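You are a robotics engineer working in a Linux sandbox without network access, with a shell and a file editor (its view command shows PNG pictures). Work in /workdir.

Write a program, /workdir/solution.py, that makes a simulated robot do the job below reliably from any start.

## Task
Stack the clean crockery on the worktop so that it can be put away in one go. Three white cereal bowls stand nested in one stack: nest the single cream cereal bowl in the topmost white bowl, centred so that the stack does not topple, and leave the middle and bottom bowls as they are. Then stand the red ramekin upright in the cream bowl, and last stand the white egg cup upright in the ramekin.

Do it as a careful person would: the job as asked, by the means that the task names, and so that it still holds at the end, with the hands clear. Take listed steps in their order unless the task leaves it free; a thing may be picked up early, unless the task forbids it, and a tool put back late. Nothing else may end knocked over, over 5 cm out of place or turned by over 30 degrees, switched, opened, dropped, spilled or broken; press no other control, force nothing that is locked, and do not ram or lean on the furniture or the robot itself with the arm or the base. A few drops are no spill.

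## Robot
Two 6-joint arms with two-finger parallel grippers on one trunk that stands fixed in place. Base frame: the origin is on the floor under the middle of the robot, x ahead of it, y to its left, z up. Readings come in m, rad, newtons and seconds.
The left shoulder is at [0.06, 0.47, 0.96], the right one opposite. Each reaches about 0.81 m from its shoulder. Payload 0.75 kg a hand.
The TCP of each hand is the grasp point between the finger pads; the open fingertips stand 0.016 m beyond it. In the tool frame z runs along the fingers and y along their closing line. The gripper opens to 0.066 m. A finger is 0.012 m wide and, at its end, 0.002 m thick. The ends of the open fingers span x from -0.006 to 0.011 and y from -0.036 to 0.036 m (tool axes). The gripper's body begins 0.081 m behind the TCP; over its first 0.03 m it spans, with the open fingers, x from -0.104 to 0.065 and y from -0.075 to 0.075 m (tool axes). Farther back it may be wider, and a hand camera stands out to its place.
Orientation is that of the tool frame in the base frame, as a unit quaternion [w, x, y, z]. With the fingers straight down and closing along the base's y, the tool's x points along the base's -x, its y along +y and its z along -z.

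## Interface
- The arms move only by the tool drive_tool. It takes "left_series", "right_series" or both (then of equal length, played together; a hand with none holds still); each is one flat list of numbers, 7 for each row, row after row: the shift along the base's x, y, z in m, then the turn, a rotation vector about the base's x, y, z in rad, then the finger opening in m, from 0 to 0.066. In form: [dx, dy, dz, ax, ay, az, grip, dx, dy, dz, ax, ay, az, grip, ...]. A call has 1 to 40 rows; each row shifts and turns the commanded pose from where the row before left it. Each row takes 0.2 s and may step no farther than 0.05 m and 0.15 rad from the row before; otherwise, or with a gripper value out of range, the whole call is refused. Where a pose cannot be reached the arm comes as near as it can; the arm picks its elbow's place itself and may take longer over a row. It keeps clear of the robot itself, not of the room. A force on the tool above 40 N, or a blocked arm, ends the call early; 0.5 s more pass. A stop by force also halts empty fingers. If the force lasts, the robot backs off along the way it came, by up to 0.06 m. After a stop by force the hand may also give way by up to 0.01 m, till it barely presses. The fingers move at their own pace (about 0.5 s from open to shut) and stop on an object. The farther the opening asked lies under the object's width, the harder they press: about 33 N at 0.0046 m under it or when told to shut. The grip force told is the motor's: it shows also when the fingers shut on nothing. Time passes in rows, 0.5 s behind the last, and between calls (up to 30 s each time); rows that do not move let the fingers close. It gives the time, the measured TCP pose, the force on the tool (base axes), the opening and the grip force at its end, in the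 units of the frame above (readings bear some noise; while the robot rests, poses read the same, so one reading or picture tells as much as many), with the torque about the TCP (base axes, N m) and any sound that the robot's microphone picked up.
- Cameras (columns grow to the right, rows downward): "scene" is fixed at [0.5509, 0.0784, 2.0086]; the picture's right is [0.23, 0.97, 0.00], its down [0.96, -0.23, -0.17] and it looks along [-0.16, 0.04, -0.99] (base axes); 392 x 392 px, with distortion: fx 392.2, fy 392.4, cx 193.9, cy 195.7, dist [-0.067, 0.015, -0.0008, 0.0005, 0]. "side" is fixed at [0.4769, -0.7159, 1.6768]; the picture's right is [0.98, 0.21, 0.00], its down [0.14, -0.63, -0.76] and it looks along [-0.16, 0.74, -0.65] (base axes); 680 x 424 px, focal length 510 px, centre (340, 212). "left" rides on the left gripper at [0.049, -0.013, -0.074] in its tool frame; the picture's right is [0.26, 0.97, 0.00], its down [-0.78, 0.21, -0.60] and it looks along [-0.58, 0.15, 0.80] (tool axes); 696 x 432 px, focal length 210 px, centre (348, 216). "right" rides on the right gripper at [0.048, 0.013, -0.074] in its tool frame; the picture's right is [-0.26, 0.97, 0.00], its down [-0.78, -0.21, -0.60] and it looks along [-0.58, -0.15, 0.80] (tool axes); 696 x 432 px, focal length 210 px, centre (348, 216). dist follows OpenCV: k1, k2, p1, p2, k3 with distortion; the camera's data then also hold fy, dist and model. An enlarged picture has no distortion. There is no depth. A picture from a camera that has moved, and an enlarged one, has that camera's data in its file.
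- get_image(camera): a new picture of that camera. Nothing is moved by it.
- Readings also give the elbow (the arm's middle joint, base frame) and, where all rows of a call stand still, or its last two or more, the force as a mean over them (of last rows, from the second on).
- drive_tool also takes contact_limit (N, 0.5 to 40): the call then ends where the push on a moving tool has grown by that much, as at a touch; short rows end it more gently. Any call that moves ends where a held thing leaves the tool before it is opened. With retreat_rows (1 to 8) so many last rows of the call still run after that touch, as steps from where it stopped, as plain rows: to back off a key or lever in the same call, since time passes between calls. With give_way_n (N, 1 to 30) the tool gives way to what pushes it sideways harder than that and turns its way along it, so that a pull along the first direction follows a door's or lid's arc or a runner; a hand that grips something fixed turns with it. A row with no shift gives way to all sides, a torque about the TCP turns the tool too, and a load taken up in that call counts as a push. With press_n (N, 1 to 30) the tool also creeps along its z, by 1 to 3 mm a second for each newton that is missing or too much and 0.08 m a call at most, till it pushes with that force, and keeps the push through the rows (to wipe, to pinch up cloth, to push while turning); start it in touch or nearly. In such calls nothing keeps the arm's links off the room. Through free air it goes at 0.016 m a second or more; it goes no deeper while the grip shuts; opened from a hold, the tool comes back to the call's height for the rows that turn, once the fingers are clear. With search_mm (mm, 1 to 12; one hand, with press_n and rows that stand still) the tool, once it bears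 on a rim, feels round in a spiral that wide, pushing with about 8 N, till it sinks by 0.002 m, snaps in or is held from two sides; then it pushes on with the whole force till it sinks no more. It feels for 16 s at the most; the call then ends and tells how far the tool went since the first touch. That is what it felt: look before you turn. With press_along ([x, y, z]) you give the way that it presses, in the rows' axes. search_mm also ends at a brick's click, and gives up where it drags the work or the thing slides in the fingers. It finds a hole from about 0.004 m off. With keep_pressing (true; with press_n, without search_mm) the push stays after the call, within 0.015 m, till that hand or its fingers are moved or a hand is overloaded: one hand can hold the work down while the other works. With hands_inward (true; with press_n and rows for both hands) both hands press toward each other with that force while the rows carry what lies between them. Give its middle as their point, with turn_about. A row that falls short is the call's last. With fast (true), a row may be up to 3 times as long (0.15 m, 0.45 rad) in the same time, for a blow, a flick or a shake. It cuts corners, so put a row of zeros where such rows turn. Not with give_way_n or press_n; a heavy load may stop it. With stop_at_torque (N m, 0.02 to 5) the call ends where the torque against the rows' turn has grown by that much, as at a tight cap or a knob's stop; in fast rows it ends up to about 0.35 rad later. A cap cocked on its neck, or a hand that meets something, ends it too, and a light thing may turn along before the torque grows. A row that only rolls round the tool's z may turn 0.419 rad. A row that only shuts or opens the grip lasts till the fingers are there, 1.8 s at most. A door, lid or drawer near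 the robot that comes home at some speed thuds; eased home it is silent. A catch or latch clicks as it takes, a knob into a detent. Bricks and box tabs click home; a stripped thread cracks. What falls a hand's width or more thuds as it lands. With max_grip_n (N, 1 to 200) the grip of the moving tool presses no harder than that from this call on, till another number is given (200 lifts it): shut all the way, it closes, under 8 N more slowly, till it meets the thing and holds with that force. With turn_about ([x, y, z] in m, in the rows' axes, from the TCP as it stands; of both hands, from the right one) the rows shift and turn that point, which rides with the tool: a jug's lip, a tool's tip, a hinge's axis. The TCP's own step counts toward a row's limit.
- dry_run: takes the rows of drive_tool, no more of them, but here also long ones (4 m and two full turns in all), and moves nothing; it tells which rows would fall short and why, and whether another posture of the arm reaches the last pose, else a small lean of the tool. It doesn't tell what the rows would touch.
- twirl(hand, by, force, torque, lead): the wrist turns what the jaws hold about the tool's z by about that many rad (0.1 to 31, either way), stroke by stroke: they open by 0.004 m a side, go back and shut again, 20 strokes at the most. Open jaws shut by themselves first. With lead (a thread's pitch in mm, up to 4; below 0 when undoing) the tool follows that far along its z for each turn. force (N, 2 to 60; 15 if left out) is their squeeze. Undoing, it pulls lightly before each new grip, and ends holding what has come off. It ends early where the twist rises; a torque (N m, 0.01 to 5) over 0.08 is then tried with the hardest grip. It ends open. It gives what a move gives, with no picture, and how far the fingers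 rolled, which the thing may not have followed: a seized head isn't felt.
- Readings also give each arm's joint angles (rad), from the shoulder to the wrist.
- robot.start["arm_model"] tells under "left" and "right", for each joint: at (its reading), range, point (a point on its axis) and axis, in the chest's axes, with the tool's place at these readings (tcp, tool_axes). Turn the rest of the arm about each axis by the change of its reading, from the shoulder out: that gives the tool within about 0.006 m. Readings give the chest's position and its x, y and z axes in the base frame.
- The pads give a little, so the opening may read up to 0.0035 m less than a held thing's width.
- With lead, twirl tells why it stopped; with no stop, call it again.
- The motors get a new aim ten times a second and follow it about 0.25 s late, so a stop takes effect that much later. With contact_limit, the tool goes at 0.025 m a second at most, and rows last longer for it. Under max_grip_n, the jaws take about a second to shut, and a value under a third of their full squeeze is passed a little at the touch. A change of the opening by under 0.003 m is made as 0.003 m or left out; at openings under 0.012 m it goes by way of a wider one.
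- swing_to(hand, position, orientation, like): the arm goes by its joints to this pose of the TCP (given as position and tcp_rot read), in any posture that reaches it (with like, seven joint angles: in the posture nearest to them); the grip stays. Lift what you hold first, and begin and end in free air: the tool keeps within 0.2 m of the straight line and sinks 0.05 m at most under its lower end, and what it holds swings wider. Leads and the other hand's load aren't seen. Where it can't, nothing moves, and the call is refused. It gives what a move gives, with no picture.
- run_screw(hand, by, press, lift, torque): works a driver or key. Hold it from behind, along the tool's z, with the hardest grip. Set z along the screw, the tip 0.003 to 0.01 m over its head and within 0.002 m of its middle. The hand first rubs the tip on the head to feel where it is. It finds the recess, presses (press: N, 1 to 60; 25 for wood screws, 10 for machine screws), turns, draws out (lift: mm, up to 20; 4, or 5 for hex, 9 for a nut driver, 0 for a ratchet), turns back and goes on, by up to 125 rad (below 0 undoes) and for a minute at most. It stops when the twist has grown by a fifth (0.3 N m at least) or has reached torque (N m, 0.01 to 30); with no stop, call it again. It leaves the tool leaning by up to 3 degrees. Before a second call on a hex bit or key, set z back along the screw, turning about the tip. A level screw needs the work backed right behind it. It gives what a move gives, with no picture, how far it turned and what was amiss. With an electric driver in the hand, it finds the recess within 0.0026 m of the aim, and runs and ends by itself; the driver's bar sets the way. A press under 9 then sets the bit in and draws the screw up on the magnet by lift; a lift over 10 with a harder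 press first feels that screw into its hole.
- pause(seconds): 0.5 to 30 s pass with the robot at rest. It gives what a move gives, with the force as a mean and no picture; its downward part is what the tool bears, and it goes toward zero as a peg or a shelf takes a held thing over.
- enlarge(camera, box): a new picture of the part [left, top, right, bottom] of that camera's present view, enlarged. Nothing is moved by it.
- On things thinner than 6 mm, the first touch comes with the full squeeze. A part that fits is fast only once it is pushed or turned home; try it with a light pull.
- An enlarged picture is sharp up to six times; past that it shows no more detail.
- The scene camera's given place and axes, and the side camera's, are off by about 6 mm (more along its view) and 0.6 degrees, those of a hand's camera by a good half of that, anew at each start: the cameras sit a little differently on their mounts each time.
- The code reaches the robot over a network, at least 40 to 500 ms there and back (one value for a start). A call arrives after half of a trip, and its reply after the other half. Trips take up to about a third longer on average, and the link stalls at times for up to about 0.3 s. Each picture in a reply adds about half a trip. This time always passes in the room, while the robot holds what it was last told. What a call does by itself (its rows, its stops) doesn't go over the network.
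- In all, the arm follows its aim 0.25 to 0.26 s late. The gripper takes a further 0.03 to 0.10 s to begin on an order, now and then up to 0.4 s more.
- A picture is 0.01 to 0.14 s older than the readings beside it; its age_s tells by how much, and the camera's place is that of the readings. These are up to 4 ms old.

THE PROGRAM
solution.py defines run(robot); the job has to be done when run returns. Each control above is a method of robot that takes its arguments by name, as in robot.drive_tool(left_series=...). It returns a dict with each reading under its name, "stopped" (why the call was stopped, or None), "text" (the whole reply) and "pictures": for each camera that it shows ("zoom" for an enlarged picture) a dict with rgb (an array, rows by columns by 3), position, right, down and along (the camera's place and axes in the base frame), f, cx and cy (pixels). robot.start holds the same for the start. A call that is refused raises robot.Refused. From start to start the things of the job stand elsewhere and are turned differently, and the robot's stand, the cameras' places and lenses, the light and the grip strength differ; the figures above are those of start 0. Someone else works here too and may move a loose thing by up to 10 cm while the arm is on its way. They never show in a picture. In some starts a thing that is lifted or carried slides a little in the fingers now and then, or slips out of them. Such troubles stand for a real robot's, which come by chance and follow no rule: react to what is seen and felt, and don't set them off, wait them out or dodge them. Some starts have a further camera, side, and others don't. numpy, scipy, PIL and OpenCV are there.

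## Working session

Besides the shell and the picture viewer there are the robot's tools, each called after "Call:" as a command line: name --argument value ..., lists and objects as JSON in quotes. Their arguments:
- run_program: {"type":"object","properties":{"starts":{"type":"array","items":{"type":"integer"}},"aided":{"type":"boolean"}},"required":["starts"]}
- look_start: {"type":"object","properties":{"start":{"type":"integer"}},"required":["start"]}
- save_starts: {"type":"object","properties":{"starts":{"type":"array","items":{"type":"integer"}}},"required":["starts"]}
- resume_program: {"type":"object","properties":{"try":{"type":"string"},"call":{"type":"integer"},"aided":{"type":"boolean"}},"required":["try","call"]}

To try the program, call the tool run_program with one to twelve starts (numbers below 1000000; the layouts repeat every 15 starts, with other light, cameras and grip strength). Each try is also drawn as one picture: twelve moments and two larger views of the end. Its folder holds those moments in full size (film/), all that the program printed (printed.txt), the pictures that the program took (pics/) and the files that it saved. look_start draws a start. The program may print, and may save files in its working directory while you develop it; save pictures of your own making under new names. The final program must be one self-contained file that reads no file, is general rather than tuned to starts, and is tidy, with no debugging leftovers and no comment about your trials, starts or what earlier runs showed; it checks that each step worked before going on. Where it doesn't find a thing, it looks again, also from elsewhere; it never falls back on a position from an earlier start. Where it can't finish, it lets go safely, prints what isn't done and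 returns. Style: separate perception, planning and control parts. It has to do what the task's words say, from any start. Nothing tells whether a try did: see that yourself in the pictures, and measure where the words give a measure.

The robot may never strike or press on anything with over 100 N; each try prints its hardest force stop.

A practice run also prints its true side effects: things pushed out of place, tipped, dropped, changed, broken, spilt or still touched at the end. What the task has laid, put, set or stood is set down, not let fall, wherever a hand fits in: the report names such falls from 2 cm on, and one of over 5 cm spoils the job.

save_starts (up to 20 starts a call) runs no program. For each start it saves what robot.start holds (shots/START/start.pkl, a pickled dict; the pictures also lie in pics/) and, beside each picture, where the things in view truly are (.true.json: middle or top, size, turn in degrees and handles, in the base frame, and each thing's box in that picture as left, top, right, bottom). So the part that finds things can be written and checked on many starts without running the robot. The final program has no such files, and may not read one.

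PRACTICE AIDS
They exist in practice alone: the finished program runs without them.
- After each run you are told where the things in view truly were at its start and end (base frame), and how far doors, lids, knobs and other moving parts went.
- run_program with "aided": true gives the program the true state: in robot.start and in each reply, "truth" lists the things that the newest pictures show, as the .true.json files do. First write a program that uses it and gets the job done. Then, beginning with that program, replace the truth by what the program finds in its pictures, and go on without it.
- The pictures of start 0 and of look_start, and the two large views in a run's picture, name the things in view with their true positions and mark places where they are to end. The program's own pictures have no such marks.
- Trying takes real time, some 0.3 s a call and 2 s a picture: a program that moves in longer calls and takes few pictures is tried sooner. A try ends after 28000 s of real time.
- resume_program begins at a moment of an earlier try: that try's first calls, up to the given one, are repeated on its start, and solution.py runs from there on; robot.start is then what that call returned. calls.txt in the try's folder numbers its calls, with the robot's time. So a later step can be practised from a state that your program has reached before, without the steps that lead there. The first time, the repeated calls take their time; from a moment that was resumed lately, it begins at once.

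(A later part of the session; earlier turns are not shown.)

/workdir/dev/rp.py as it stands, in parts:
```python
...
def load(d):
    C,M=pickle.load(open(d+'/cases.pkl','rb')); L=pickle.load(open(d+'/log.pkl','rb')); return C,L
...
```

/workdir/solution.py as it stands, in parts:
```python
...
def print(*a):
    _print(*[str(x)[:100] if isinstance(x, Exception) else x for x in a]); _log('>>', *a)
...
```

```bash
cd /workdir; cat src/e_plan.py
```

```text
# ---------------------------------------------------------------- planning

NEAR, HOVER = 0.04, 0.085
YAWS = spins(2, np.radians(np.arange(0, 360, 10)))
LIFTS = np.array([0.0, 0.004, 0.008])
RELAY_COST = 1.5
RETRY_COST = 1.0
SKIP = 0.08
CLEAR_SIGHT = 0.2
FLATTEST = np.radians(58)
SLANTS = np.radians([0, 20, -20, 40, -40])


@dataclass(frozen=True)
class Grasp:
    """The tool's pose in a thing's frame, and the way by which the fingers come and go."""
    tool: Pose
    way: np.ndarray
    opening: float
    release: float
    droop: np.ndarray
    cost: float

    def turned(self, R):
        return replace(self, tool=Pose(np.zeros(3), R) @ self.tool, way=R @ self.way, droop=R @ self.droop)

    def at(self, thing, distance=0.0):
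        """The tool's pose on a thing, drawn back by a distance: first along the way, then upward."""
        along = min(distance, NEAR)
        return (thing @ self.tool.shifted(along * self.way)).shifted((distance - along) * UP)

    def loaded(self, tool):
        """A pose of the tool in the thing's frame, as it will be once the thing hangs in the fingers."""
        return nudged(tool, np.r_[0, 0, 0, -self.droop], tool.outward(FINGER_TIP))


def tool_at(tip, closing, pointing):
    R = np.column_stack([np.cross(closing, pointing), closing, pointing])
    return Pose(tip - R @ FINGER_TIP, R)


def rim_grasps(shape, depths, droop):
    """Pinches of the wall, with the fingers skewed along it as far as its curve leaves them room.
    depths gives a cost for each depth: deep ones hold best."""
    top = np.argmax(shape.line[:, 1])

    def mid_wall(height):
        faces = (shape.line[:top], shape.line[:top:-1])
        return np.array([np.mean([np.interp(height, f[:, 1], f[:, 0]) for f in faces]), 0, height])

    along = np.array([0.0, 1.0, 0.0])
    for depth, sign, skew in itertools.product(depths, (1, -1), np.radians(np.arange(-50, 51, 10))):
        tip = mid_wall(shape.height - depth)
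        way = unit(mid_wall(shape.height - 0.004) - tip)
        tool = tool_at(tip + 0.3 * depth * np.tan(skew) * along, sign * np.cross(along, way),
                       np.sin(skew) * along - np.cos(skew) * way)
        rooms = {opening: shape.distance(tool.outward(hand_skin(opening))).min() for opening in (0.034, 0.018)}
        cost = 3 * skew ** 2 + depths[depth] + 300 * max(0.012 - rooms[0.034], 0)
        for opening, extra in ((0.034, 0), (0.018, 2)):
            if rooms[opening] > 0.004:
                yield Grasp(tool, way, opening, 0.014, -droop * along, cost + extra)


def cup_grasps(shape, depth):
    """Grasps across the cup, with the fingers leaning by various angles. The flattest are for a cup that lies."""
    for lean in np.radians(np.arange(-90, 91, 5)):
        pointing = np.array([np.sin(lean), 0, -np.cos(lean)])
        tip = np.array([0.006 * np.sin(lean), 0, shape.height - depth * max(0.4 + 0.6 * np.cos(lean), 0.74)])
        way = UP if abs(lean) < FLATTEST else -pointing
        yield Grasp(tool_at(tip, np.array([0.0, 1.0, 0.0]), pointing), way, OPEN, 0.064, np.zeros(3), 1.2 * lean ** 2)


def wheel_grasps(shape, depth):
    """Grasps of a thing that lies on its side, between its foot and its rim."""
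    for closing in (UP, -UP):
        pointing = np.array([-1.0, 0.0, 0.0])
        tool = tool_at(np.array([shape.radius - depth, 0, shape.height / 2]), closing, pointing)
        yield Grasp(tool, -pointing, OPEN, 0.064, np.zeros(3), 1.0)


GRASPS = {
    BOWL: [*rim_grasps(SHAPES[BOWL], {0.021: 0.0, 0.018: 0.8, 0.015: 4.0}, np.radians(4.5))],
    RAMEKIN: [*rim_grasps(SHAPES[RAMEKIN], {0.026: 0.0, 0.022: 0.7, 0.018: 1.8, 0.015: 4.0}, np.radians(-2)),
              *wheel_grasps(SHAPES[RAMEKIN], 0.026)],
    EGG_CUP: [*cup_grasps(SHAPES[EGG_CUP], 0.022)],
}


def grip_depth(name, tool):
    """How far below a thing's rim the fingertips are, for a pose of the tool in its frame."""
    return SHAPES[name].height - tool.outward(FINGER_TIP)[2]


def clearance(points, things):
    """Distance of each point from the worktop and the things."""
    room = points[..., 2] - WORKTOP
    for name, pose in things.items():
        room = np.minimum(room, SHAPES[name].distance(pose.inward(points)))
    return room


def crowding(room, least, ample):
    """0 with ample room, rising to 4 with the least that will do, infinite below that."""
    share = np.min((room - least) / (ample - least), axis=-1)
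    return np.where(share >= 0, 4 * np.maximum(1 - share, 0) ** 2, np.inf)


@functools.cache
def sight_costs(arm, name):
    """For each grasp, how poorly the hand's camera sees the held thing, and the pile under it."""
    shape, view, under = SHAPES[name], arm.field_of_view, ORDER[:ORDER.index(name)][::-1][:2]
    depths = 0.05 + np.cumsum([SEAT_HEIGHT[n] for n in under])
    poses = {name: Pose(np.zeros(3)), **{n: Pose(-depth * UP) for n, depth in zip(under, depths)}}
    costs = []
    for grasp in GRASPS[name]:
        camera = grasp.loaded(grasp.tool) @ arm.mount
        edges = np.concatenate([poses[n].outward(outline_of(n, camera, poses, 0.008).points) for n in under])
        rim, pile = (view.shows(view.pixels(camera.inward(points))) for points in (circle(shape.radius, shape.height, 72), edges))
        steepness = np.arcsin(unit(camera.p - shape.height * UP)[2]) / np.radians(35)
        flat, partial, hidden = np.maximum(1 - np.array([steepness, rim.mean() / 0.5, pile.sum() / 28]), 0)
        costs.append((1350 * shape.radius ** 2 * (flat ** 2 + 1.5 * partial), 12 * hidden ** 2))
    return np.array(costs)


def round_about(thing, tool):
    """Positions and orientations of the tool at each yaw about a thing's axis."""
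    return thing.outward(YAWS @ tool.p), thing.R @ YAWS @ tool.R


def reach_costs(arm, p, R, lifts):
    """The strain of tool poses and of these lifts from them, with the lean that each needs against the lean allowed."""
    flatness = np.arccos(np.clip(-R[:, 2, 2], -1, 1)) / FLATTEST
    cost = np.where(flatness < 1, 4 * flatness ** 10, np.inf)
    p, R = arm.as_read_many(p, R)
    for weight, lift, allowed in [(1.0, 0.0, 0.025)] + [(0.3, *entry) for entry in lifts]:
        lean = arm.kinematics.lean_needed(p + lift, R)
        excess = np.linalg.norm(lean, axis=1) / allowed
        cost += weight * arm.kinematics.strain(p + lift, turn(lean) @ R) + np.where(excess < 5, excess ** 2, np.inf)
    return cost


def roll_at(arm, p, R):
    return arm.kinematics.angles(p, R)[..., 5]


def pick_costs(arm, name, grasp, things):
    """The cost of taking a thing by a grasp at each yaw. What lies behind the things is not known to be clear,
    and a pose that has been tried on the thing before has evidently failed."""
    thing, others = things[name], {n: pose for n, pose in things.items() if n != name}
    p, R = round_about(thing, grasp.tool)
    back = NEAR * (YAWS @ grasp.way) @ thing.R.T
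    cost = reach_costs(arm, p, R, [(back, 0.1), (back + (HOVER - NEAR) * UP, 0.4)])
    cost += 0.05 * np.abs(roll_at(arm, p, R) - roll_at(arm, arm.read.p, arm.read.R))
    for pose in arm.tried[name]:
        cost += RETRY_COST * ((np.linalg.norm(p - pose.p, axis=1) < 0.025) & (np.sum(R * pose.R, axis=(1, 2)) > 2.85))
    able = np.isfinite(cost)
    if able.any():
        skin = hand_skin(grasp.opening)[::2]
        points = p[able, None] + skin @ np.swapaxes(R[able], 1, 2)
        behind = np.maximum(thing.p[0] + SHAPES[name].radius + 0.03 - points[..., 0], points[..., 2] - WORKTOP - 0.1)
        room = np.minimum(clearance(points, others), np.maximum(behind, 0.012))
        rear = np.minimum(FINGER_TIP[2] - skin[:, 2], 0.1)
        cost[able] += crowding(room, 0.002 + 0.08 * rear, 0.015 + 0.2 * rear)
    return cost


def place_costs(arm, tool, release, seat, others):
    """The cost of letting a thing go over a seat at each lift and yaw, with the tool at that pose in the thing's frame."""
    p, R = round_about(seat, tool)
    cost = np.add.outer(350 * LIFTS, reach_costs(arm, p, R, [(NEAR * UP, 0.15), (HOVER * UP, 0.3)]))
    able = np.isfinite(cost[0])
    if able.any():
        skin = hand_skin(release)
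        rear = FINGER_TIP[2] - skin[:, 2]
        points = p[able, None] + skin @ np.swapaxes(R[able], 1, 2) + LIFTS[:, None, None, None] * UP
        cost[:, able] += crowding(clearance(points, others), 0.04 * rear, 0.005 + 0.1 * rear)
    return cost


@dataclass(frozen=True)
class Plan:
    cost: float
    arm: object = None
    grasp: Grasp = None
    seat: Pose = None


def on_worktop(seat):
    return seat.p[2] < WORKTOP + 0.06


def plan_transfer(arms, name, things, seat):
    """The cheapest arm and grasp to take a thing from where it is and set it on a seat."""
    others = {n: pose for n, pose in things.items() if n != name}
    weights = [0.5, 0.0] if on_worktop(seat) else [1.0, 1.0]
    options = [(grasp.cost + sight @ weights, arm, grasp) for arm in arms for grasp, sight in zip(GRASPS[name], sight_costs(arm, name))]
    best = Plan(np.inf)
    for cost, arm, grasp in sorted(options, key=lambda option: option[0]):
        if cost >= best.cost:
            break
        picking = pick_costs(arm, name, grasp, things)
        if cost + picking.min() >= best.cost:
            continue
        placing = place_costs(arm, grasp.loaded(grasp.tool), grasp.release, seat, others).min(0)
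        first, last = (roll_at(arm, *round_about(pose, grasp.tool)) for pose in (things[name], seat))
        total = cost + picking + np.min(placing + 0.1 * np.abs(first[:, None] - last), axis=1)
        if total.min() < best.cost:
            best = Plan(total.min(), arm, grasp.turned(YAWS[np.argmin(total)]), seat)
    return best


def plan_step(arms, name, things, seat, spots):
    """The transfer of a thing to its seat, or first to a spot on the worktop from which that is much easier."""
    best = plan_transfer(arms, name, things, seat)
    least = best.cost - RELAY_COST
    for spot in spots if least > 2 else []:
        onward = plan_transfer(arms, name, {**things, name: spot}, seat)
        first = plan_transfer(arms, name, things, spot) if onward.cost < least else Plan(np.inf)
        if first.cost + onward.cost < least:
            best, least = first, first.cost + onward.cost
    return best


def plan_righting(arms, name, things, spots):
    """The transfer that stands a toppled thing up on the worktop, or first lays it down facing a better way."""
    if not spots:
        return Plan(np.inf)
    seat = min(spots[:4], key=lambda spot: plan_transfer(arms, name, things, spot).cost)
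    laid = [stance.shifted(spot.p * [1, 1, 0]) for spot in spots[:2] for stance in tilted_stances(name, LYING, 45)]
    return plan_step(arms, name, things, seat, laid)


def plan_placing(arm, seats, others):
    """The pose in which a held thing is best let go: over one of the seats, and as low as the fingers fit."""
    tool, best, least = arm.grip.inverse(), None, np.inf
    for seat in seats:
        costs = (place_costs(arm, tool, arm.grasp.release, seat, others) + 5 * np.linalg.norm(seat.p - arm.pose.p)
                 + 0.5 * np.abs(roll_at(arm, *round_about(seat, tool)) - roll_at(arm, arm.read.p, arm.read.R)))
        if costs.min() < least:
            lift, yaw = np.unravel_index(np.argmin(costs), costs.shape)
            place = Pose(seat.p, seat.R @ YAWS[yaw])
            lean = angle_between((arm.as_true(arm.as_read(place @ tool)) @ arm.grip).axis, place.axis)
            best, least = place.shifted((LIFTS[lift] + lean * SHAPES[arm.held].radius) * UP), costs.min()
    return best


def plan_rise(arm, place, others, area):
    """The pose to which a held thing is carried low before it is raised to its place. If it slipped there, it would land
    on free worktop, though one that is held by its rim swings and skips toward that side."""
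    name, tool, start = arm.held, arm.grip.inverse(), (arm.pose @ arm.grip).p
    skips = SKIP * (YAWS @ tool.outward(FINGER_TIP))[:, :2] / SHAPES[name].radius
    rolls = [roll_at(arm, pose.p, pose.R) for pose in (arm.pose, place @ tool)]
    low, high = area[:, 0] + [0.07, 0.04], area[:, 1]
    best, least = Pose(start), np.inf
    for x, y in sorted(itertools.product(np.arange(-6, 7) * 0.03, repeat=2), key=np.linalg.norm):
        spot = Pose(np.array([start[0] + x, start[1] + y, WORKTOP + NEAR]))
        room = room_between(name, np.linspace(start, spot.p, 8), others)
        if room.min() < min(0.025, room[0] - 0.002) or spot.p[0] > max(start[0], high[0] - SHAPES[name].radius):
            continue
        falls = spot.p[:2] + np.multiply.outer([0, 1], skips)
        astray = np.linalg.norm(falls - np.clip(falls, low, high), axis=-1) + np.maximum(-room_between(name, falls, others), 0) / 2
        costs = (60 * astray.max(0)
                 + 4 * (np.hypot(x, y) + np.linalg.norm(place.p - spot.p))
                 + 0.3 * np.abs(np.subtract.outer(rolls, roll_at(arm, *round_about(spot, tool)))).T @ [1.0, 1.5])
        if costs.min() < least:
            costs += place_costs(arm, tool, arm.gap, spot, others)[0]
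        if costs.min() < least:
            best, least = Pose(spot.p, YAWS[np.argmin(costs)]), costs.min()
    return best if least < np.inf else None


def plan_look(arms, point, distance, slants):
    """An arm and a pose in which its camera sees a point from that far, clear of the fingers, at one of those slants."""
    options = []
    for arm, slant in itertools.product(arms, slants):
        sight = arm.mount.p + distance * spins(1, -CLEAR_SIGHT) @ UP
        R = spins(1, np.pi + CLEAR_SIGHT + slant)
        p, R = round_about(Pose(point), Pose(-R @ sight, R))
        costs = reach_costs(arm, p, R, []) + abs(slant) + 0.5 * np.abs(roll_at(arm, p, R))
        options.append((costs.min(), arm, Pose(p[np.argmin(costs)], R[np.argmin(costs)])))
    cost, arm, pose = min(options, key=lambda option: option[0])
    return (arm, pose) if cost < np.inf else None


def straight_path(start, goal):
    return [start.towards(goal, share) for share in np.linspace(0, 1, 5)]


def plan_route(arm, goal, skin, things, level):
    """A way of the tool to a goal (as the arm reads it) on which these points of the tool's frame stay clear.
    It crosses at the level or above; without a level it stays as low as it can. The wrist turns evenly on it."""
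    start, kinematics = arm.read, arm.kinematics
    first, last = kinematics.angles_at(start), kinematics.angles_at(goal)
    top = max(start.p[2], goal.p[2], level or 0)
    courses = [[(0.0, height), (1.0, height)] for height in top + np.array([0, 0.025, 0.05, 0.09, 0.14])]
    if level is None:
        courses = [[]] + [[(share if goal.p[2] > start.p[2] else 1 - share, top)] for share in (0.8, 0.6, 0.4, 0.2)] + courses
    best, least = None, np.inf
    for course in courses:
        corners, path = [(0.0, start.p[2])] + course + [(1.0, goal.p[2])], [start]
        for a, b in zip(corners, corners[1:]):
            for share, height in np.linspace(a, b, 2 + int(30 * (b[0] - a[0]) + 100 * abs(b[1] - a[1])))[1:]:
                place = np.r_[(start.p + share * (goal.p - start.p))[:2], height]
                path.append(kinematics.within_reach(Pose(place, kinematics.pose(first + share * (last - first)).R)))
        room = clearance(np.array([arm.as_true(pose).outward(skin) for pose in path]), things).min(1)
        gone = np.r_[0, np.cumsum([np.linalg.norm(b.p - a.p) for a, b in zip(path, path[1:])])]
        need = np.minimum(0.035, np.minimum(room[0] + 0.2 * gone, room[-1] + 0.2 * (gone[-1] - gone)))
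        lack = np.max(need - room)
        if lack < least - 0.002:
            best, least = path, lack
        if lack < 0.006:
            break
    return best


def paced(path, step, swing):
    """The poses of a path row by row, easing in and out, with at most that step (m) and swing (rad) a row."""
    spans = [max(np.linalg.norm(b.p - a.p) / step, np.linalg.norm(turn_vector(b.R @ a.R.T)) / swing, 1e-6)
             for a, b in zip(path, path[1:])]
    gone = np.r_[0, np.cumsum(spans)]
    count = int(np.ceil(gone[-1])) + (2 if gone[-1] > 1.5 else 0)
    speeds = np.minimum(np.minimum(np.arange(1, count + 1), np.arange(count, 0, -1)), 2.5)
    while gone[-1] * speeds.max() / speeds.sum() > 1.05:
        speeds = np.insert(speeds, len(speeds) // 2, 2.5)
    places = np.interp(np.cumsum(speeds) / speeds.sum() * gone[-1], gone, np.arange(len(path)))
    index = np.minimum(places.astype(int), len(path) - 2)
    return [path[0]] + [path[i].towards(path[i + 1], place - i) for i, place in zip(index, places)]
```

```bash
cd /workdir; cat src/f_arm.py src/g_job.py
```

```text
# ---------------------------------------------------------------- control: one arm

class Setback(Exception):
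    """A step did not work out."""
    weight = 1


class Blocked(Setback):
    """The hand is held up."""


class Overload(Setback):
    """The robot has stopped a move because of its force."""
    weight = 3


class Arm:
    """An arm: its readings, what its camera has shown of their error, what it holds, and its moves."""
    BRISK, CAREFUL, SLOW = (0.04, 0.13), (0.022, 0.09), (0.007, 0.04)
    SLACK = np.radians([0.08, 0.8, 0.3, 0.05, 0.12, 0.03])
    NEGLIGIBLE = np.radians([0.05, 0.12, 0.2, 0.3, 0.3, 0.4])
    SAG = 0.07
    STUCK = 0.016

    def __init__(self, robot, side):
        self.robot, self.side, self.kinematics = robot, side, Kinematics(side)
        self.note(robot.start)
        self.opening, self.command, self.last_sense, self.undone = OPEN, self.read, np.zeros(6), np.zeros(3)
        self.field_of_view = View(robot.start["pictures"][side])
        self.given_mount = self.mount = self.read.inverse() @ self.field_of_view.pose
        self.field_of_view.hide_fingers(self.mount, 0.004)
        self.offset, self.twist, self.checked_at = np.zeros(3), np.eye(3), None
        self.held, self.grip, self.grasp, self.way_out = None, None, None, None
        self.tried = {name: [] for name in ORDER}

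    def note(self, reply):
        w, x, y, z = reply[self.side + "_tcp_rot"]
        self.read = Pose(np.array(reply[self.side + "_position"], float), Rotation.from_quat([x, y, z, w]).as_matrix())
        self.gap = reply[self.side + "_finger_gap"]

    def heading(self, p):
        ray = p - self.kinematics.shoulder
        return spins(2, np.arctan2(ray[..., 1], ray[..., 0]))

    def error_turn(self, p):
        """The hand's turn against its reading. It swings round the shoulder with the arm."""
        return self.heading(p) @ self.twist @ np.swapaxes(self.heading(p), -1, -2)

    def as_true(self, read):
        return Pose(read.p + self.offset, self.error_turn(read.p) @ read.R)

    def as_read_many(self, p, R):
        return p - self.offset, np.swapaxes(self.error_turn(p), -1, -2) @ R

    def as_read(self, pose):
        """The reading at a pose. Where the arm is too short for that, the tool leans about the foot of what it holds."""
        return self.kinematics.within_reach(Pose(*self.as_read_many(pose.p, pose.R)), self.grip.p if self.held else np.zeros(3))

    @property
    def pose(self):
        return self.as_true(self.read)

    def correct(self, tool):
        """Takes over the pose of the tool as a picture showed it."""
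        self.offset = tool.p - self.read.p
        self.twist = self.heading(self.read.p).T @ tool.R @ self.read.R.T @ self.heading(self.read.p)
        self.checked_at = self.read

    def doubt(self):
        """How far the tool may have strayed from its corrected reading since the last picture."""
        if self.checked_at is None:
            return doubt(0.015, 4.0, 0.005)
        gone = np.linalg.norm(self.read.p - self.checked_at.p)
        turned = np.linalg.norm(turn_vector(self.read.R @ self.checked_at.R.T))
        return doubt(0.0015 + 0.06 * gone + 0.003 * turned, min(0.4 + 2 * gone + 0.4 * turned, 1.5),
                     min(0.001 + 0.015 * gone + 0.002 * turned, 0.005))

    def picture(self):
        view = View(self.robot.get_image(camera=self.side)["pictures"][self.side])
        self.read = view.pose @ self.given_mount.inverse()
        return view

    def look(self):
        view = self.picture()
        view.hide_fingers(self.mount, self.gap)
        return view

    def calibrate(self):
        """Finds where the camera sits on the hand, from the fingers in its picture; if need be at other gaps too."""
        shots = [(View(self.robot.start["pictures"][self.side]), self.gap)]
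        self.mount, match = calibrate_mount(shots, self.given_mount)
        for opening in (0.04, 0.02):
            if match < 0.8:
                self.set_fingers(opening)
                shots.append((self.picture(), self.gap))
                self.mount, match = calibrate_mount(shots, self.given_mount)

    def drive(self, commands):
        """Leads the commanded pose through these poses."""
        rows = []
        for command in commands:
            change = change_between(command, self.command, np.zeros(3))
            parts = int(max(np.linalg.norm(change[:3]) / 0.049, np.linalg.norm(change[3:]) / 0.148)) + 1
            rows += [[*change / parts, self.opening]] * parts
            self.command = command
        for first in range(0, len(rows), 40):
            reply = self.robot.drive_tool(**{self.side + "_series": np.ravel(rows[first:first + 40]).tolist()})
            self.note(reply)
            trouble = reply["stopped"] or next((key for key in reply if "out of reach" in key), None)
            if trouble:
                self.command, self.last_sense, self.undone = self.read, np.zeros(6), np.zeros(3)
            if reply["stopped"] or (trouble and first + 40 < len(rows)):
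                raise (Overload if "force" in trouble else Setback)(f"{self.side} arm: {trouble}")

    def sag(self, angles):
        """How far the joints yield to the arm's weight."""
        upper, fore = self.kinematics.UPPER_ARM * np.sin(angles[1]), self.kinematics.FOREARM * np.sin(angles[1] + angles[2])
        return self.SAG * np.array([0, upper + fore, fore, 0, 0, 0])

    def follow(self, path, pace):
        """Follows a path from the present reading. The command allows for the sag, and for the slack of a joint that reverses."""
        angles = [self.kinematics.angles_at(pose) for pose in paced(path, *pace)]
        lead = self.kinematics.angles_at(self.command) - angles[0] + self.sag(angles[0])
        reached, commands = angles[0], []
        for present, coming in zip(angles, angles[1:] + angles[-1:]):
            turning = np.abs(coming - reached) > self.NEGLIGIBLE
            sense = np.where(turning, np.sign(coming - reached), self.last_sense)
            lead, self.last_sense = lead + (sense - self.last_sense) * self.SLACK, sense
            commands.append(self.kinematics.pose(present + lead - self.sag(present)))
            reached = np.where(turning, coming, reached)
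        self.drive(commands + commands[-1:])
        stayed = np.linalg.norm(self.read.p - path[0].p) < 0.005
        self.undone = self.undone + path[-1].p - self.read.p if stayed else np.zeros(3)
        if np.linalg.norm(self.undone) > self.STUCK:
            self.ease_off()
            raise Blocked(f"the {self.side} hand is held up")

    def ease_off(self):
        """Takes back what has been commanded since the hand last moved, so that it presses on nothing."""
        undone, self.undone = self.undone, np.zeros(3)
        if np.linalg.norm(undone) > 0.005:
            self.drive([self.command.shifted(-undone)])

    def settle(self, target, tolerance):
        """Makes up for what the soft joints leave undone of a move."""
        for _ in range(4):
            error = change_between(target, self.read, np.zeros(3))
            if np.linalg.norm(error[:3]) < tolerance and np.linalg.norm(error[3:]) < 0.012 + 6 * tolerance:
                break
            self.follow(straight_path(self.read, target), self.SLOW)

    def move(self, goal, pace, tolerance):
        target = self.as_read(goal)
        self.follow(straight_path(self.read, target), pace)
        self.settle(target, tolerance)

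    def travel(self, goal, things, level=None):
        """Goes to a pose by a way clear of the things."""
        skin = hand_skin(max(self.gap, self.opening))[::3]
        if self.held:
            skin = np.r_[skin, self.grip.outward(SHAPES[self.held].skin(0.02))]
        target = self.as_read(goal)
        path = plan_route(self, target, skin, {n: pose for n, pose in things.items() if n != self.held}, level)
        self.follow(path, self.CAREFUL if self.held else self.BRISK)
        self.settle(target, 0.008)

    def set_fingers(self, opening):
        self.opening = opening
        self.drive([self.command] * 3)

    def has_hold(self):
        return self.held is not None and self.gap > 0.001

    def let_go(self):
        """Opens the fingers a little, and draws them back by the way they came."""
        self.ease_off()
        if self.opening < self.grasp.release:
            self.set_fingers(np.clip(self.gap + 0.009, self.grasp.release, OPEN))
        way, self.held, self.way_out = self.way_out, None, None
        self.move(self.pose.shifted(NEAR * self.pose.R @ way), self.SLOW, 0.01)


# ---------------------------------------------------------------- control: the job

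class Lost(Setback):
    """A thing can't be found."""
    weight = 4


class Job:
    PATIENCE = 16
    CROSSING_LEVEL = 1.13
    LOOKOUTS = [(0.55, -0.3), (0.55, 0.0), (0.55, 0.25), (0.35, 0.2), (0.35, -0.1), (0.35, -0.4), (0.68, -0.35), (0.68, -0.1)]

    def __init__(self, robot):
        self.robot, self.world = robot, World()
        self.regrasped, self.brought = [], set()
        self.arms = [Arm(robot, side) for side in ("left", "right")]

    def do(self):
        """Adds one thing after another to the pile. After a setback it clears the hands and looks afresh."""
        spent = sum(self.attempt(arm.calibrate) for arm in self.arms)
        while self.world.pile != ORDER and spent < self.PATIENCE:
            spent += self.attempt(self.advance) or 1
        clear = any(self.attempt(self.clear_hands) == 0 for _ in range(3))
        undone = [f"the {name} is not on the pile" for name in ORDER[len(self.world.pile):]]
        undone += [] if clear else ["the hands are not clear"]
        print("Not done: " + "; ".join(undone) + "." if undone else "Done: all is stacked.")

    def attempt(self, step):
        """Runs a step. Returns the weight of its setback, or 0."""
        try:
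            step()
        except (Setback, self.robot.Refused) as setback:
            print("Setback:", setback)
            return getattr(setback, "weight", 1)
        return 0

    def advance(self):
        world, name = self.world, ORDER[len(self.world.pile)]
        self.clear_hands()
        self.take_stock(name)
        if not world.is_seated(name):
            if world.things[name].tilt > TOPPLED:
                plan = plan_righting(self.arms, name, world.things, world.spots)
            else:
                plan = plan_step(self.arms, name, world.things, world.seat(), world.spots)
            if plan.arm is None:
                raise Lost(f"no hand can take the {name} where it is")
            arm = plan.arm
            self.rest([other for other in self.arms if other is not arm])
            self.pick(self.approach(plan, name), name)
            if on_worktop(plan.seat):
                return self.set_aside(arm, [plan.seat])
            self.carry_low(arm)
            self.set_on_pile(arm)
            self.check_placing(arm, name)
        world.pile.append(name)

    def rest(self, arms, bearing=0.3):
        for arm in arms:
            goal = arm.as_true(arm.kinematics.rest_pose(bearing))
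            if np.linalg.norm(goal.p - arm.pose.p) > 0.02:
                arm.travel(goal, self.world.things, self.CROSSING_LEVEL)

    def clear_hands(self):
        """Stands what a hand still holds on the worktop, and takes both arms out of the way."""
        for arm in self.arms:
            if arm.has_hold():
                self.world.measure_grip(arm, arm.look(), LOOSE)
                self.set_aside(arm, self.world.spots + self.world.spot_under(arm.held, arm.pose @ arm.grip))
            elif arm.way_out is not None:
                arm.let_go()
        self.rest(self.arms)

    # ------------------------------------------------------------ looking

    def fixed_view(self, camera):
        return View(self.robot.get_image(camera=camera)["pictures"][camera])

    def hand_view(self, arm, pose):
        """A picture from a hand brought to a pose, with the camera's place corrected by the pile if that shows."""
        self.rest([other for other in self.arms if other is not arm])
        arm.opening = OPEN
        arm.travel(pose, self.world.things, self.CROSSING_LEVEL)
        view = arm.look()
        located = STACK in self.world.things and self.world.locate(arm, view, self.world.pile[-2:], 0.04)
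        view.pose = arm.pose @ arm.mount
        return view, located

    def take_stock(self, name):
        """Looks where the loose things and the pile are."""
        world, overview = self.world, self.fixed_view("scene")
        world.forget(name)
        missing = world.survey(overview, [n for n in ORDER if n not in world.pile or n not in world.things])
        if STACK not in missing:
            world.track_pile(overview)
        if name in missing:
            self.search(name, missing)
        world.spots = free_spots(overview, name, world.things, world.area) + world.spot_under(name, world.things[name])

    def search(self, name, missing):
        """Looks again for a thing: with the arms farther out of the way, in the pile, and with the hands' cameras,
        first where it was last."""
        world, last = self.world, self.world.last_pose(name)
        self.rest(self.arms, 0.9)
        for camera in sorted({"scene", "side"} & set(self.robot.start["pictures"])):
            missing = world.survey(self.fixed_view(camera), missing)
            if name not in missing:
                return
        if name in self.brought and self.look_into_pile(name):
            return
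        for place in ([last.p[:2]] if last else []) + self.LOOKOUTS:
            focus = np.r_[place, WORKTOP]
            look = plan_look(self.arms, focus, 0.38, SLANTS)
            if look:
                missing = world.survey(self.hand_view(*look)[0], missing, focus)
            if name not in missing:
                return
        raise Lost(f"the {name} can't be found")

    def look_into_pile(self, name):
        world = self.world
        for look in filter(None, (plan_look(self.arms, world.seat().p, 0.26, [slant]) for slant in (0.55, -0.55))):
            world.things[name] = world.seat()
            view, located = self.hand_view(*look)
            if located and world.measure(look[0], view, name, 0.02) and world.is_on_pile(name):
                return True
            del world.things[name]
        return False

    # ------------------------------------------------------------ taking

    def approach(self, plan, name):
        """Brings the hand over a thing, and settles on the grasp once the hand's camera has seen it."""
        arm, things = plan.arm, self.world.things
        for _ in range(3):
            arm.opening = plan.grasp.opening
            arm.travel(plan.grasp.at(things[name], HOVER), things, self.CROSSING_LEVEL)
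            if not self.world.locate(arm, arm.look(), [name], 0.045):
                self.world.refuted.append((name, things[name].p))
                raise Setback(f"the {name} is not where it was")
            opening, plan = plan.grasp.opening, plan_transfer([arm], name, things, plan.seat)
            if plan.arm is None:
                raise Setback(f"the {arm.side} hand can't take the {name}")
            error = change_between(plan.grasp.at(things[name], HOVER), arm.pose, np.zeros(3))
            if np.linalg.norm(error[:3]) < 0.03 and np.linalg.norm(error[3:]) < 0.4 and plan.grasp.opening == opening:
                break
        return plan

    def pick(self, plan, name):
        """Closes in on a thing step by step, with a look after each, grips it and lifts it clear."""
        arm, grasp, things = plan.arm, plan.grasp, self.world.things
        arm.grasp, arm.way_out, arm.opening = grasp, grasp.tool.R.T @ grasp.way, grasp.opening
        arm.tried[name].append(grasp.at(things[name]))
        for distance, pace, tolerance in ((NEAR, arm.CAREFUL, 0.003), (0.0, arm.SLOW, 0.0025)):
            for _ in range(4):
                arm.move(grasp.at(things[name], distance), pace, 0.7 * tolerance)
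                if not self.world.locate(arm, arm.look(), [name], 0.015):
                    raise Setback(f"the {name} is no longer before the fingers")
                miss = np.linalg.norm(grasp.at(things[name], distance).p - arm.pose.p)
                if miss < tolerance:
                    break
            if miss > 2.5 * tolerance:
                raise Setback(f"the fingers don't get to the {name}")
        arm.held, arm.grip = name, arm.pose.inverse() @ things[name]
        arm.set_fingers(0.0)
        self.check_hold(arm, LOOSE)
        arm.move(arm.pose.shifted(NEAR * (things[name].axis if things[name].tilt < TOPPLED else UP)), arm.SLOW, 0.01)
        arm.grip = grasp.loaded(arm.grip.inverse()).inverse()
        self.check_hold(arm, LOOSE)

    def check_hold(self, arm, play=FIRM):
        """Measures how the held thing sits. Returns the picture."""
        if not arm.has_hold():
            raise Setback(f"the {arm.held} is not in the hand")
        view = arm.look()
        if not self.world.measure_grip(arm, view, play):
            raise Setback(f"the {arm.held} doesn't sit in the hand as it should")
        return view

    # ------------------------------------------------------------ carrying and setting down

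    def placing(self, arm, seats):
        place = plan_placing(arm, seats, self.world.others(arm.held))
        if place is None:
            raise Setback(f"the {arm.held} can't be set down as it is held")
        return place

    def carry_low(self, arm):
        """Takes the held thing away from the worktop's edges. If it has slid far down the fingers, it is to be taken anew."""
        world, name = self.world, arm.held
        if world.is_on_pile(name):
            return
        spot = plan_rise(arm, self.placing(arm, [world.seat()]), world.others(name), world.area)
        if spot is not None:
            arm.travel(spot @ arm.grip.inverse(), world.things)
            self.check_hold(arm)
        safe_depth = min(0.016, grip_depth(name, arm.grasp.tool) - 0.005)
        if grip_depth(name, arm.grip.inverse()) < safe_depth and self.regrasped.count(name) < 2:
            self.regrasped.append(name)
            raise Setback(f"the {name} has slid down the fingers")

    def set_on_pile(self, arm):
        """Carries the held thing over the pile and sets it in."""
        world = self.world
        self.brought.add(arm.held)
        arm.travel(self.placing(arm, [world.seat()]).shifted(HOVER * UP) @ arm.grip.inverse(), world.things)
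        if not world.locate(arm, self.check_hold(arm), world.pile[-2:], 0.04):
            raise Setback("the pile is not where it was")
        self.lower(arm, self.placing(arm, [world.seat()]))
        world.things[arm.held] = arm.pose @ arm.grip
        arm.let_go()

    def lower(self, arm, place):
        """Lowers the held thing to its place in ever smaller steps, with a look at it and the pile after each.
        It goes on down only as far as it is centred, and ends there or where the pile bears it."""
        world, blocks = self.world, 0
        for _ in range(14):
            offset = (arm.pose @ arm.grip).p - place.p
            height, centred = offset[2], np.linalg.norm(offset[:2]) < 0.0025 + 0.12 * max(offset[2], 0)
            if (centred and height < 0.003) or blocks > (0 if height < 0.01 else 1):
                break
            lower = max(0.5 * height - 0.002 if centred else 0.85 * height, 0)
            try:
                arm.move(place.shifted(lower * UP) @ arm.grip.inverse(), arm.SLOW, np.inf)
            except Blocked:
                blocks += 1
            if not world.locate(arm, self.check_hold(arm), world.pile[-2:], 0.012) and lower > 0.03:
                raise Setback("the pile is not where it was")
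        if np.linalg.norm((arm.pose @ arm.grip).p - place.p) > 0.012:
            raise Setback(f"the {arm.held} doesn't go down into the pile")

    def set_aside(self, arm, spots):
        """Stands the held thing on the worktop."""
        name, place = arm.held, self.placing(arm, spots)
        arm.travel(place.shifted(0.03 * UP) @ arm.grip.inverse(), self.world.things)
        for height, tolerance in ((0.012, 0.003), (-0.004, np.inf)):
            self.world.measure_grip(arm, arm.look(), FIRM)
            with contextlib.suppress(Blocked):
                arm.move(place.shifted(height * UP) @ arm.grip.inverse(), arm.SLOW, tolerance)
        self.world.things[name] = place
        arm.let_go()
        if not self.world.locate(arm, arm.look(), [name], 0.02):
            arm.set_fingers(OPEN)
            raise Setback(f"the {name} doesn't stand where it was put")

    def check_placing(self, arm, name):
        """Looks, from two heights, whether the thing stands in the pile as it should."""
        world = self.world
        for lift in (0.0, HOVER - NEAR):
            if lift:
                arm.move(arm.pose.shifted(lift * UP), arm.CAREFUL, 0.01)
            view = arm.look()
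            seen = world.locate(arm, view, world.pile[-2:], 0.012) and world.measure(arm, view, name, 0.012)
        if not (seen and world.is_seated(name)):
            raise Setback(f"the {name} doesn't stand in the pile as it should")


def run(robot):
    Job(robot).do()
```

```bash
cd /workdir; cat dev/suffix.py dev/hook1.py dev/hook2.py; ls dev runs/019_start101
```

```text
# ======== development logging
import pickle as _pickle, time as _time, traceback as _tb
np.set_printoptions(precision=1, suppress=True, linewidth=220)
_D = dict(n=0, ims=[], truth=[], t=0.0, fits=[], log=[], cases=[], moves=[])
def _log(*a): _D['log'].append(' '.join(str(x) for x in a))
class _Rec:
    def __init__(s, robot): s.r = robot; s.log = [('start', {}, dict(robot.start))]; s.start = robot.start; s.Refused = robot.Refused
    def __getattr__(s, n):
        def f(**k):
            r = getattr(s.r, n)(**k); q = dict(r)
            if q.get('pictures'):
                q['pictures'] = {c: {**p, 'rgb': cv2.imencode('.png', np.asarray(p['rgb']))[1]} for c, p in q['pictures'].items()}
                _D['truth'] = r.get('truth', []); _D['n'] += 1
            _D['t'] = r.get('time', _D['t']); _D['call'] = len(s.log)
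            s.log.append((n, k, q))
            if n == 'drive_tool':
                h = 'left' if 'left_series' in k else 'right'; rows = np.reshape(k[h + '_series'], (-1, 7))
                _log(f"   #{len(s.log)-1} t{_D['t']:.0f} {h[0]} rows {len(rows)} d", rows[:, :3].sum(0) * 1e3, np.degrees(rows[:, 3:6].sum(0)), 'g%.0f' % (rows[-1, 6] * 1e3), '->', np.array(r[h + '_position']) * 1e3,
                     'gap %.1f f %.0f' % (r[h + '_finger_gap'] * 1e3, r[h + '_finger_force']), 'F', np.round(r[h + '_ft_force']), r['stopped'] or '', [x + ':' + str(r[x]) for x in r if 'reach' in x or 'sound' in x or 'heard' in x] or '')
            return r
        return f
def _truth(name):
    for t in _D['truth']:
        if 'foot_top_z' in t and t['name'] == {BOWL: 'cereal bowl'}.get(name, name): return t
def _tr(name):
    t = _truth(name)
    return '' if not t else f"TRUE {np.array(t['centre'])*1e3} tilt {t['tilt']}"
def _draw(F, fit, names, text):
    v = np.clip(F.view.rgb[:, :, ::-1], 0, 255).astype(np.uint8).copy()
    cs, _ = cv2.findContours(F.view.hidden, cv2.RETR_LIST, cv2.CHAIN_APPROX_NONE); cv2.drawContours(v, cs, -1, (255, 128, 0), 1)
    for n in names:
        o = F.outline(fit.poses, n, 6.0); u = F.view.pixels(F.in_camera(fit.poses, n).outward(o.points)); k = F.view.shows(u)
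        for p, kk in zip(u[k], o.kinds[k]): cv2.circle(v, tuple((p * 16).astype(int)), 16, [(0, 255, 0), (255, 255, 0), (255, 0, 255), (0, 128, 255)][kk], -1, cv2.LINE_AA, 4)
    cv2.putText(v, text, (5, 425), 0, 0.6, (0, 255, 255), 2)
    return v
def _patch(cls, name):
    def deco(f):
        old = getattr(cls, name)
        setattr(cls, name, lambda *a, **k: f(old, *a, **k))
    return deco
@_patch(Fitter, 'judge')
def _(old, s, poses, names):
    fit = old(s, poses, names); _D['fits'].append((s, fit, list(names))); return fit
def _save(tag, names):
    c = [x for x in _D['fits'] if list(x[2]) == list(names)]
    if c:
        b = max(c, key=lambda x: x[1].quality)
        s = ' '.join(f'{n[:5]} {b[1].support[n]:.2f}/{b[1].seen[n]:.0f}' for n in b[2])
        cv2.imwrite(f"f{_D['n']:03d}_{tag}.jpg", _draw(*b, f"{_D['n']} {tag} {s}"), [1, 88])
        return s + f" fits {len(_D['fits'])}"
def _case(kind, s, arm, a):
    st = {k: ((v.p, v.R) if isinstance(v, Pose) else v) for k, v in vars(arm).items() if k in ('side', 'read', 'gap', 'mount', 'offset', 'twist', 'checked_at', 'held', 'grip', 'way_out')}
    _D['cases'].append((kind, _D['n'], _D['call'], st, {n: (p.p, p.R) for n, p in s.things.items()}, list(s.pile), [list(x) if isinstance(x, list) else x for x in a]))
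@_patch(Arm, 'follow')
def _(old, s, path, pace):
    K = s.kinematics; a = K.angles_at(path[0]); b = K.angles_at(path[-1]); s0 = s.last_sense
    old(s, path, pace)
    _D['moves'].append((s.side, s.held, a, b, K.angles_at(s.read), s0, s.last_sense, K.angles_at(s.command), path[-1].p - path[0].p, s.read.p - path[-1].p))
    _D['log'][-1] = _D['log'][-1].split(' d ')[0] + f" want {(path[-1].p - path[0].p) * 1e3} miss {(s.read.p - path[-1].p) * 1e3} " + _D['log'][-1].split('->')[1]
@_patch(World, 'locate')
def _(old, s, arm, view, names, span):
    _case('locate', s, arm, (names, span))
    _D['fits'] = []; was = arm.offset; ok = old(s, arm, view, names, span)
    _log(f"P{_D['n']} locate", ok, _save('loc', names), 'offset', arm.offset * 1e3, 'change', (arm.offset - was) * 1e3, 'twist', np.degrees(turn_vector(arm.twist)), '' if ok else _tr(names[-1]))
    return ok
@_patch(World, 'measure')
def _(old, s, arm, view, name, span):
    _case('measure', s, arm, (name, span))
    _D['fits'] = []; ok = old(s, arm, view, name, span); p = s.things[name]
    _log(f"P{_D['n']} measure", ok, _save('meas', [name]), 'centre', p.outward(SHAPES[name].height / 2 * UP) * 1e3, 'tilt %.1f' % np.degrees(p.tilt), f"off seat {(p.p - s.seat().p) * 1e3}", _tr(name))
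    return ok
@_patch(World, 'measure_grip')
def _(old, s, arm, view, play):
    _case('grip', s, arm, (play,))
    _D['fits'] = []; name = arm.held; was = arm.grip; ok = old(s, arm, view, play); p = s.things[name]
    c = change_between(arm.grip, was, was.inward(FINGER_TIP)); x = f"slid {c[:3] * 1e3} {np.degrees(c[3:])} depth {(SHAPES[name].height - arm.grip.inward(FINGER_TIP)[2]) * 1e3:.1f}"
    if np.linalg.norm(c[:3]) > 0.004 or np.linalg.norm(c[3:]) > 0.1: _print(f"t{_D['t']:.0f} {x}")
    _log(f"P{_D['n']} grip", ok, _save('meas', [name]), 'centre', p.outward(SHAPES[name].height / 2 * UP) * 1e3, 'tilt %.1f' % np.degrees(p.tilt), x, _tr(name))
    return ok
@_patch(World, 'survey')
def _(old, s, view, names, close=None):
    _D['cases'].append(('survey', _D['n'], _D['call'], (view.pose.p, view.pose.R, view.hidden.copy()), {n: (p.p, p.R) for n, p in s.things.items()}, list(s.pile), [list(names), close]))
    r = old(s, view, names, close)
    _log(f"P{_D['n']} survey missing", r, {n[:5]: (s.things[n].outward(SHAPES[n].height / 2 * UP) * 1e3).round()[:2].tolist() + [round(np.degrees(s.things[n].tilt))] for n in names if n not in r}, [_tr(n) for n in names if n != STACK])

    return r
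@_patch(World, 'track_pile')
def _(old, s, view):
    was = s.things[STACK].p; old(s, view)
    if np.any(was != s.things[STACK].p): print('pile moved', (s.things[STACK].p - was) * 1e3)
@_patch(Job, 'pick')
def _(old, s, plan, name, *a, **k):
    g = plan.grasp
    print(f"t{_D['t']:.0f} PICK {name} {plan.arm.side} cost {plan.cost:.1f} depth {(SHAPES[name].height - g.tool.outward(FINGER_TIP)[2]) * 1e3:.0f} skew {np.degrees(np.arcsin(-g.tool.R[:, 0] @ g.way)):.0f}" + (' RELAY' if on_worktop(plan.seat) else ''))
    return old(s, plan, name, *a, **k)
_run, _print = run, print
def print(*a):
    _print(*[str(x)[:100] if isinstance(x, Exception) else x for x in a]); _log('>>', *a)
def run(robot):
    rec = _Rec(robot); t0 = _time.process_time()
    try:
        _run(rec)
    except Exception:
        print(_tb.format_exc())
    print(f"end t{_D['t']:.0f} calls {len(rec.log)} pictures {_D['n']} cpu {_time.process_time() - t0:.0f}")
    _pickle.dump((_D['cases'], _D['moves']), open('cases.pkl', 'wb')); _pickle.dump(rec.log, open('log.pkl', 'wb')); open('dev.txt', 'w').write('\n'.join(_D['log']) + '\n')

def _topple(job, name):
    w = job.world; job.clear_hands(); job.take_stock(name); arm = job.arms[1]
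    plan = plan_transfer([arm], name, w.things, w.things[name]); job.pick(job.approach(plan, name), name)
    spot = max(w.spots, key=lambda s: room_between(name, s.p, w.others(name)) - 1.0 * np.linalg.norm(s.p[:2] - [0.47, -0.3]))
    best = None
    for st in lying_stances(name, LYING, 15):
        st = Pose(st.p, st.R).shifted(spot.p * [1, 1, 0]); R = turn_onto(st.axis, unit(st.axis + 0.45 * UP)) @ st.R
        st = Pose(st.p + 0.002 * UP, R); c = place_costs(arm, arm.grip.inverse(), 0.06 if name == EGG_CUP else 0.03, st, w.others(name))[0]
        c = c + 0.3 * np.abs(roll_at(arm, *round_about(st, arm.grip.inverse())) - roll_at(arm, arm.read.p, arm.read.R))
        if best is None or c.min() < best[0]: best = (c.min(), Pose(st.p, st.R @ YAWS[np.argmin(c)]))
    print('topple', name, '%.1f' % best[0])
    arm.travel(best[1].shifted(0.03 * UP) @ arm.grip.inverse(), w.things)
    arm.move(best[1] @ arm.grip.inverse(), arm.SLOW, 0.003)
    arm.set_fingers(0.066 if name == EGG_CUP else 0.03); arm.let_go(); arm.move(arm.pose.shifted(0.05 * UP), arm.CAREFUL, 0.01)
_TOPPLE = [RAMEKIN, EGG_CUP]; _OFF = {}
@_patch(Job, 'advance')
def _(old, s):
    while _TOPPLE:
        _topple(s, _TOPPLE[0]); _TOPPLE.pop(0)
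    return old(s)
@_patch(Job, 'set_on_pile')
def _(old, s, arm):
    off = _OFF.pop(arm.held, None)
    if off is None: return old(s, arm)
    w = s.world; w.seat = lambda: World.seat(w).shifted(np.array([0, off, 0.6 * off]))
    try: old(s, arm)
    finally: del w.seat


def _lay(job, name, yaw):
    w = job.world; job.clear_hands(); job.take_stock(name)
    seats = [st.shifted(np.r_[w.things[name].p[:2] + [0.03, 0], 0]) for st in lying_stances(name, LYING, 45)]
    plans = sorted((plan_transfer(job.arms[1:], name, w.things, s) for s in seats), key=lambda p: p.cost)
    plans = [p for p in plans if p.cost < plans[0].cost + 6]
    plan = plans[int(abs(w.things[STACK].p[0]) * 1e5) % len(plans)]
    print('lay', name, 'yaw %.0f' % np.degrees(np.arctan2(plan.seat.axis[1], plan.seat.axis[0])))
    job.pick(job.approach(plan, name), name); job.set_aside(plan.arm, [plan.seat])
_TOPPLE = [RAMEKIN]
@_patch(Job, 'advance')
def _(old, s):
    while _TOPPLE:
        _lay(s, _TOPPLE[0], 0); _TOPPLE.pop(0)
    return old(s)
dev:
a.out
b.out
base.py
fitprof.py
grid.py
hook1.py
hook2.py
lib.py
mont.py
prof.py
rp.py
src_v1
src_v2
src_v3
src_v4
src_v5
suffix.py
t1.py
t10.py
t11.py
t12.py
t13.py
t14.py
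t15.py
t16.py
t17.py
t18.py
t19.py
t2.py
t20.py
t21.py
t22.py
t23.py
t24.py
t25.py
t26.py
t27.py
t28.py
t29.py
t3.py
t30.py
t31.py
t32.pkl
t32.py
t33.py
t34.py
t34_modes.py
t35.py
t36.py
t37.py
t38.py
t39.py
t4.py
t5.py
t6.py
t7.py
t8.out
t8.py
t8b.out
t9.py

runs/019_start101:
calls.txt
cases.pkl
dev.txt
f002_loc.jpg
f003_loc.jpg
f004_loc.jpg
f005_loc.jpg
f006_meas.jpg
f007_meas.jpg
f008_meas.jpg
f009_loc.jpg
f009_meas.jpg
f010_loc.jpg
f010_meas.jpg
f011_loc.jpg
f011_meas.jpg
f012_loc.jpg
f012_meas.jpg
f013_loc.jpg
f013_meas.jpg
f014_loc.jpg
f014_meas.jpg
f016_loc.jpg
f017_loc.jpg
f018_loc.jpg
f019_meas.jpg
f020_meas.jpg
f021_meas.jpg
f025_loc.jpg
f029_loc.jpg
f029_meas.jpg
f030_loc.jpg
f031_loc.jpg
f035_loc.jpg
f035_meas.jpg
f036_loc.jpg
f037_loc.jpg
f041_loc.jpg
f041_meas.jpg
f042_loc.jpg
f043_loc.jpg
f047_loc.jpg
f047_meas.jpg
f048_loc.jpg
f049_loc.jpg
f053_loc.jpg
f053_meas.jpg
f054_loc.jpg
f055_loc.jpg
f059_loc.jpg
f059_meas.jpg
f060_loc.jpg
f061_loc.jpg
f065_loc.jpg
f065_meas.jpg
f066_loc.jpg
f067_loc.jpg
f071_loc.jpg
f071_meas.jpg
f072_loc.jpg
f073_loc.jpg
f077_loc.jpg
f077_meas.jpg
f078_loc.jpg
f079_loc.jpg
f083_loc.jpg
f083_meas.jpg
f084_loc.jpg
f085_loc.jpg
film
film.png
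log.pkl
pics
printed.txt
solution.py
```

```bash
cd /workdir; sed -n 48,62p runs/019_start101/calls.txt | cut -c1-200; python3 - <<'E'
import pickle,sys,numpy as np
sys.path.insert(0,'.')
import solution
cases,moves=pickle.load(open('runs/019_start101/cases.pkl','rb'))
for c in cases:
    if 44<=c[2]<=60: print(c[0],c[1],c[2],{n:np.round(p[0],4).tolist() for n,p in c[4].items()},c[5])
log=pickle.load(open('runs/019_start101/log.pkl','rb'))
print(log[55][0], list(log[55][2].keys()), list(log[55][2].get('pictures',{})))
print(list(log[0][2]['pictures']))
E
```

```text
48 97.3 s drive_tool
49 97.3 s get_image
50 100.9 s drive_tool
51 101.0 s get_image
52 104.1 s drive_tool
53 105.4 s drive_tool
54 108.0 s drive_tool
55 111.8 s drive_tool
56 111.8 s get_image
57 115.9 s drive_tool
58 118.3 s drive_tool
59 118.3 s get_image
60 119.2 s get_image
61 129.1 s drive_tool
62 134.3 s drive_tool
locate 18 45 {'white bowls': [0.547, -0.039, 0.91], 'cream bowl': [0.5448, -0.0385, 0.9846], 'egg cup': [0.5766, -0.2645, 0.91], 'ramekin': [0.4426, -0.1833, 0.91]} ['white bowls', 'cream bowl']
grip 19 47 {'white bowls': [0.547, -0.039, 0.91], 'cream bowl': [0.5448, -0.0385, 0.9846], 'egg cup': [0.5766, -0.2645, 0.91], 'ramekin': [0.4426, -0.1833, 0.91]} ['white bowls', 'cream bowl']
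grip 20 49 {'white bowls': [0.547, -0.039, 0.91], 'cream bowl': [0.5448, -0.0385, 0.9846], 'egg cup': [0.5766, -0.2645, 0.91], 'ramekin': [0.4412, -0.1838, 0.9103]} ['white bowls', 'cream bowl']
grip 21 51 {'white bowls': [0.547, -0.039, 0.91], 'cream bowl': [0.5448, -0.0385, 0.9846], 'egg cup': [0.5766, -0.2645, 0.91], 'ramekin': [0.4393, -0.1848, 0.9428]} ['white bowls', 'cream bowl']
survey 22 56 {'white bowls': [0.547, -0.039, 0.91], 'cream bowl': [0.5448, -0.0385, 0.9846], 'egg cup': [0.5766, -0.2645, 0.91]} ['white bowls', 'cream bowl']
survey 23 59 {'white bowls': [0.547, -0.039, 0.91], 'cream bowl': [0.5448, -0.0385, 0.9846], 'egg cup': [0.5766, -0.2644, 0.91]} ['white bowls', 'cream bowl']
survey 24 60 {'white bowls': [0.547, -0.039, 0.91], 'cream bowl': [0.5448, -0.0385, 0.9846], 'egg cup': [0.5766, -0.2644, 0.91]} ['white bowls', 'cream bowl']
drive_tool ['stopped', 'text', 'time', 'left_position', 'left_tcp_rot', 'left_ft_force', 'left_wrist_torque', 'left_finger_gap', 'left_finger_force', 'left_joint angles', 'left_elbow', 'right_position', 'right_tcp_rot', 'right_ft_force', 'right_wrist_torque', 'right_finger_gap', 'right_finger_force', 'right_joint angles', 'right_elbow', "right joints allow a turn about the tool's z of", 'chest position', 'chest axes', 'truth', 'pictures'] []
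['scene', 'right', 'left', 'side']
```

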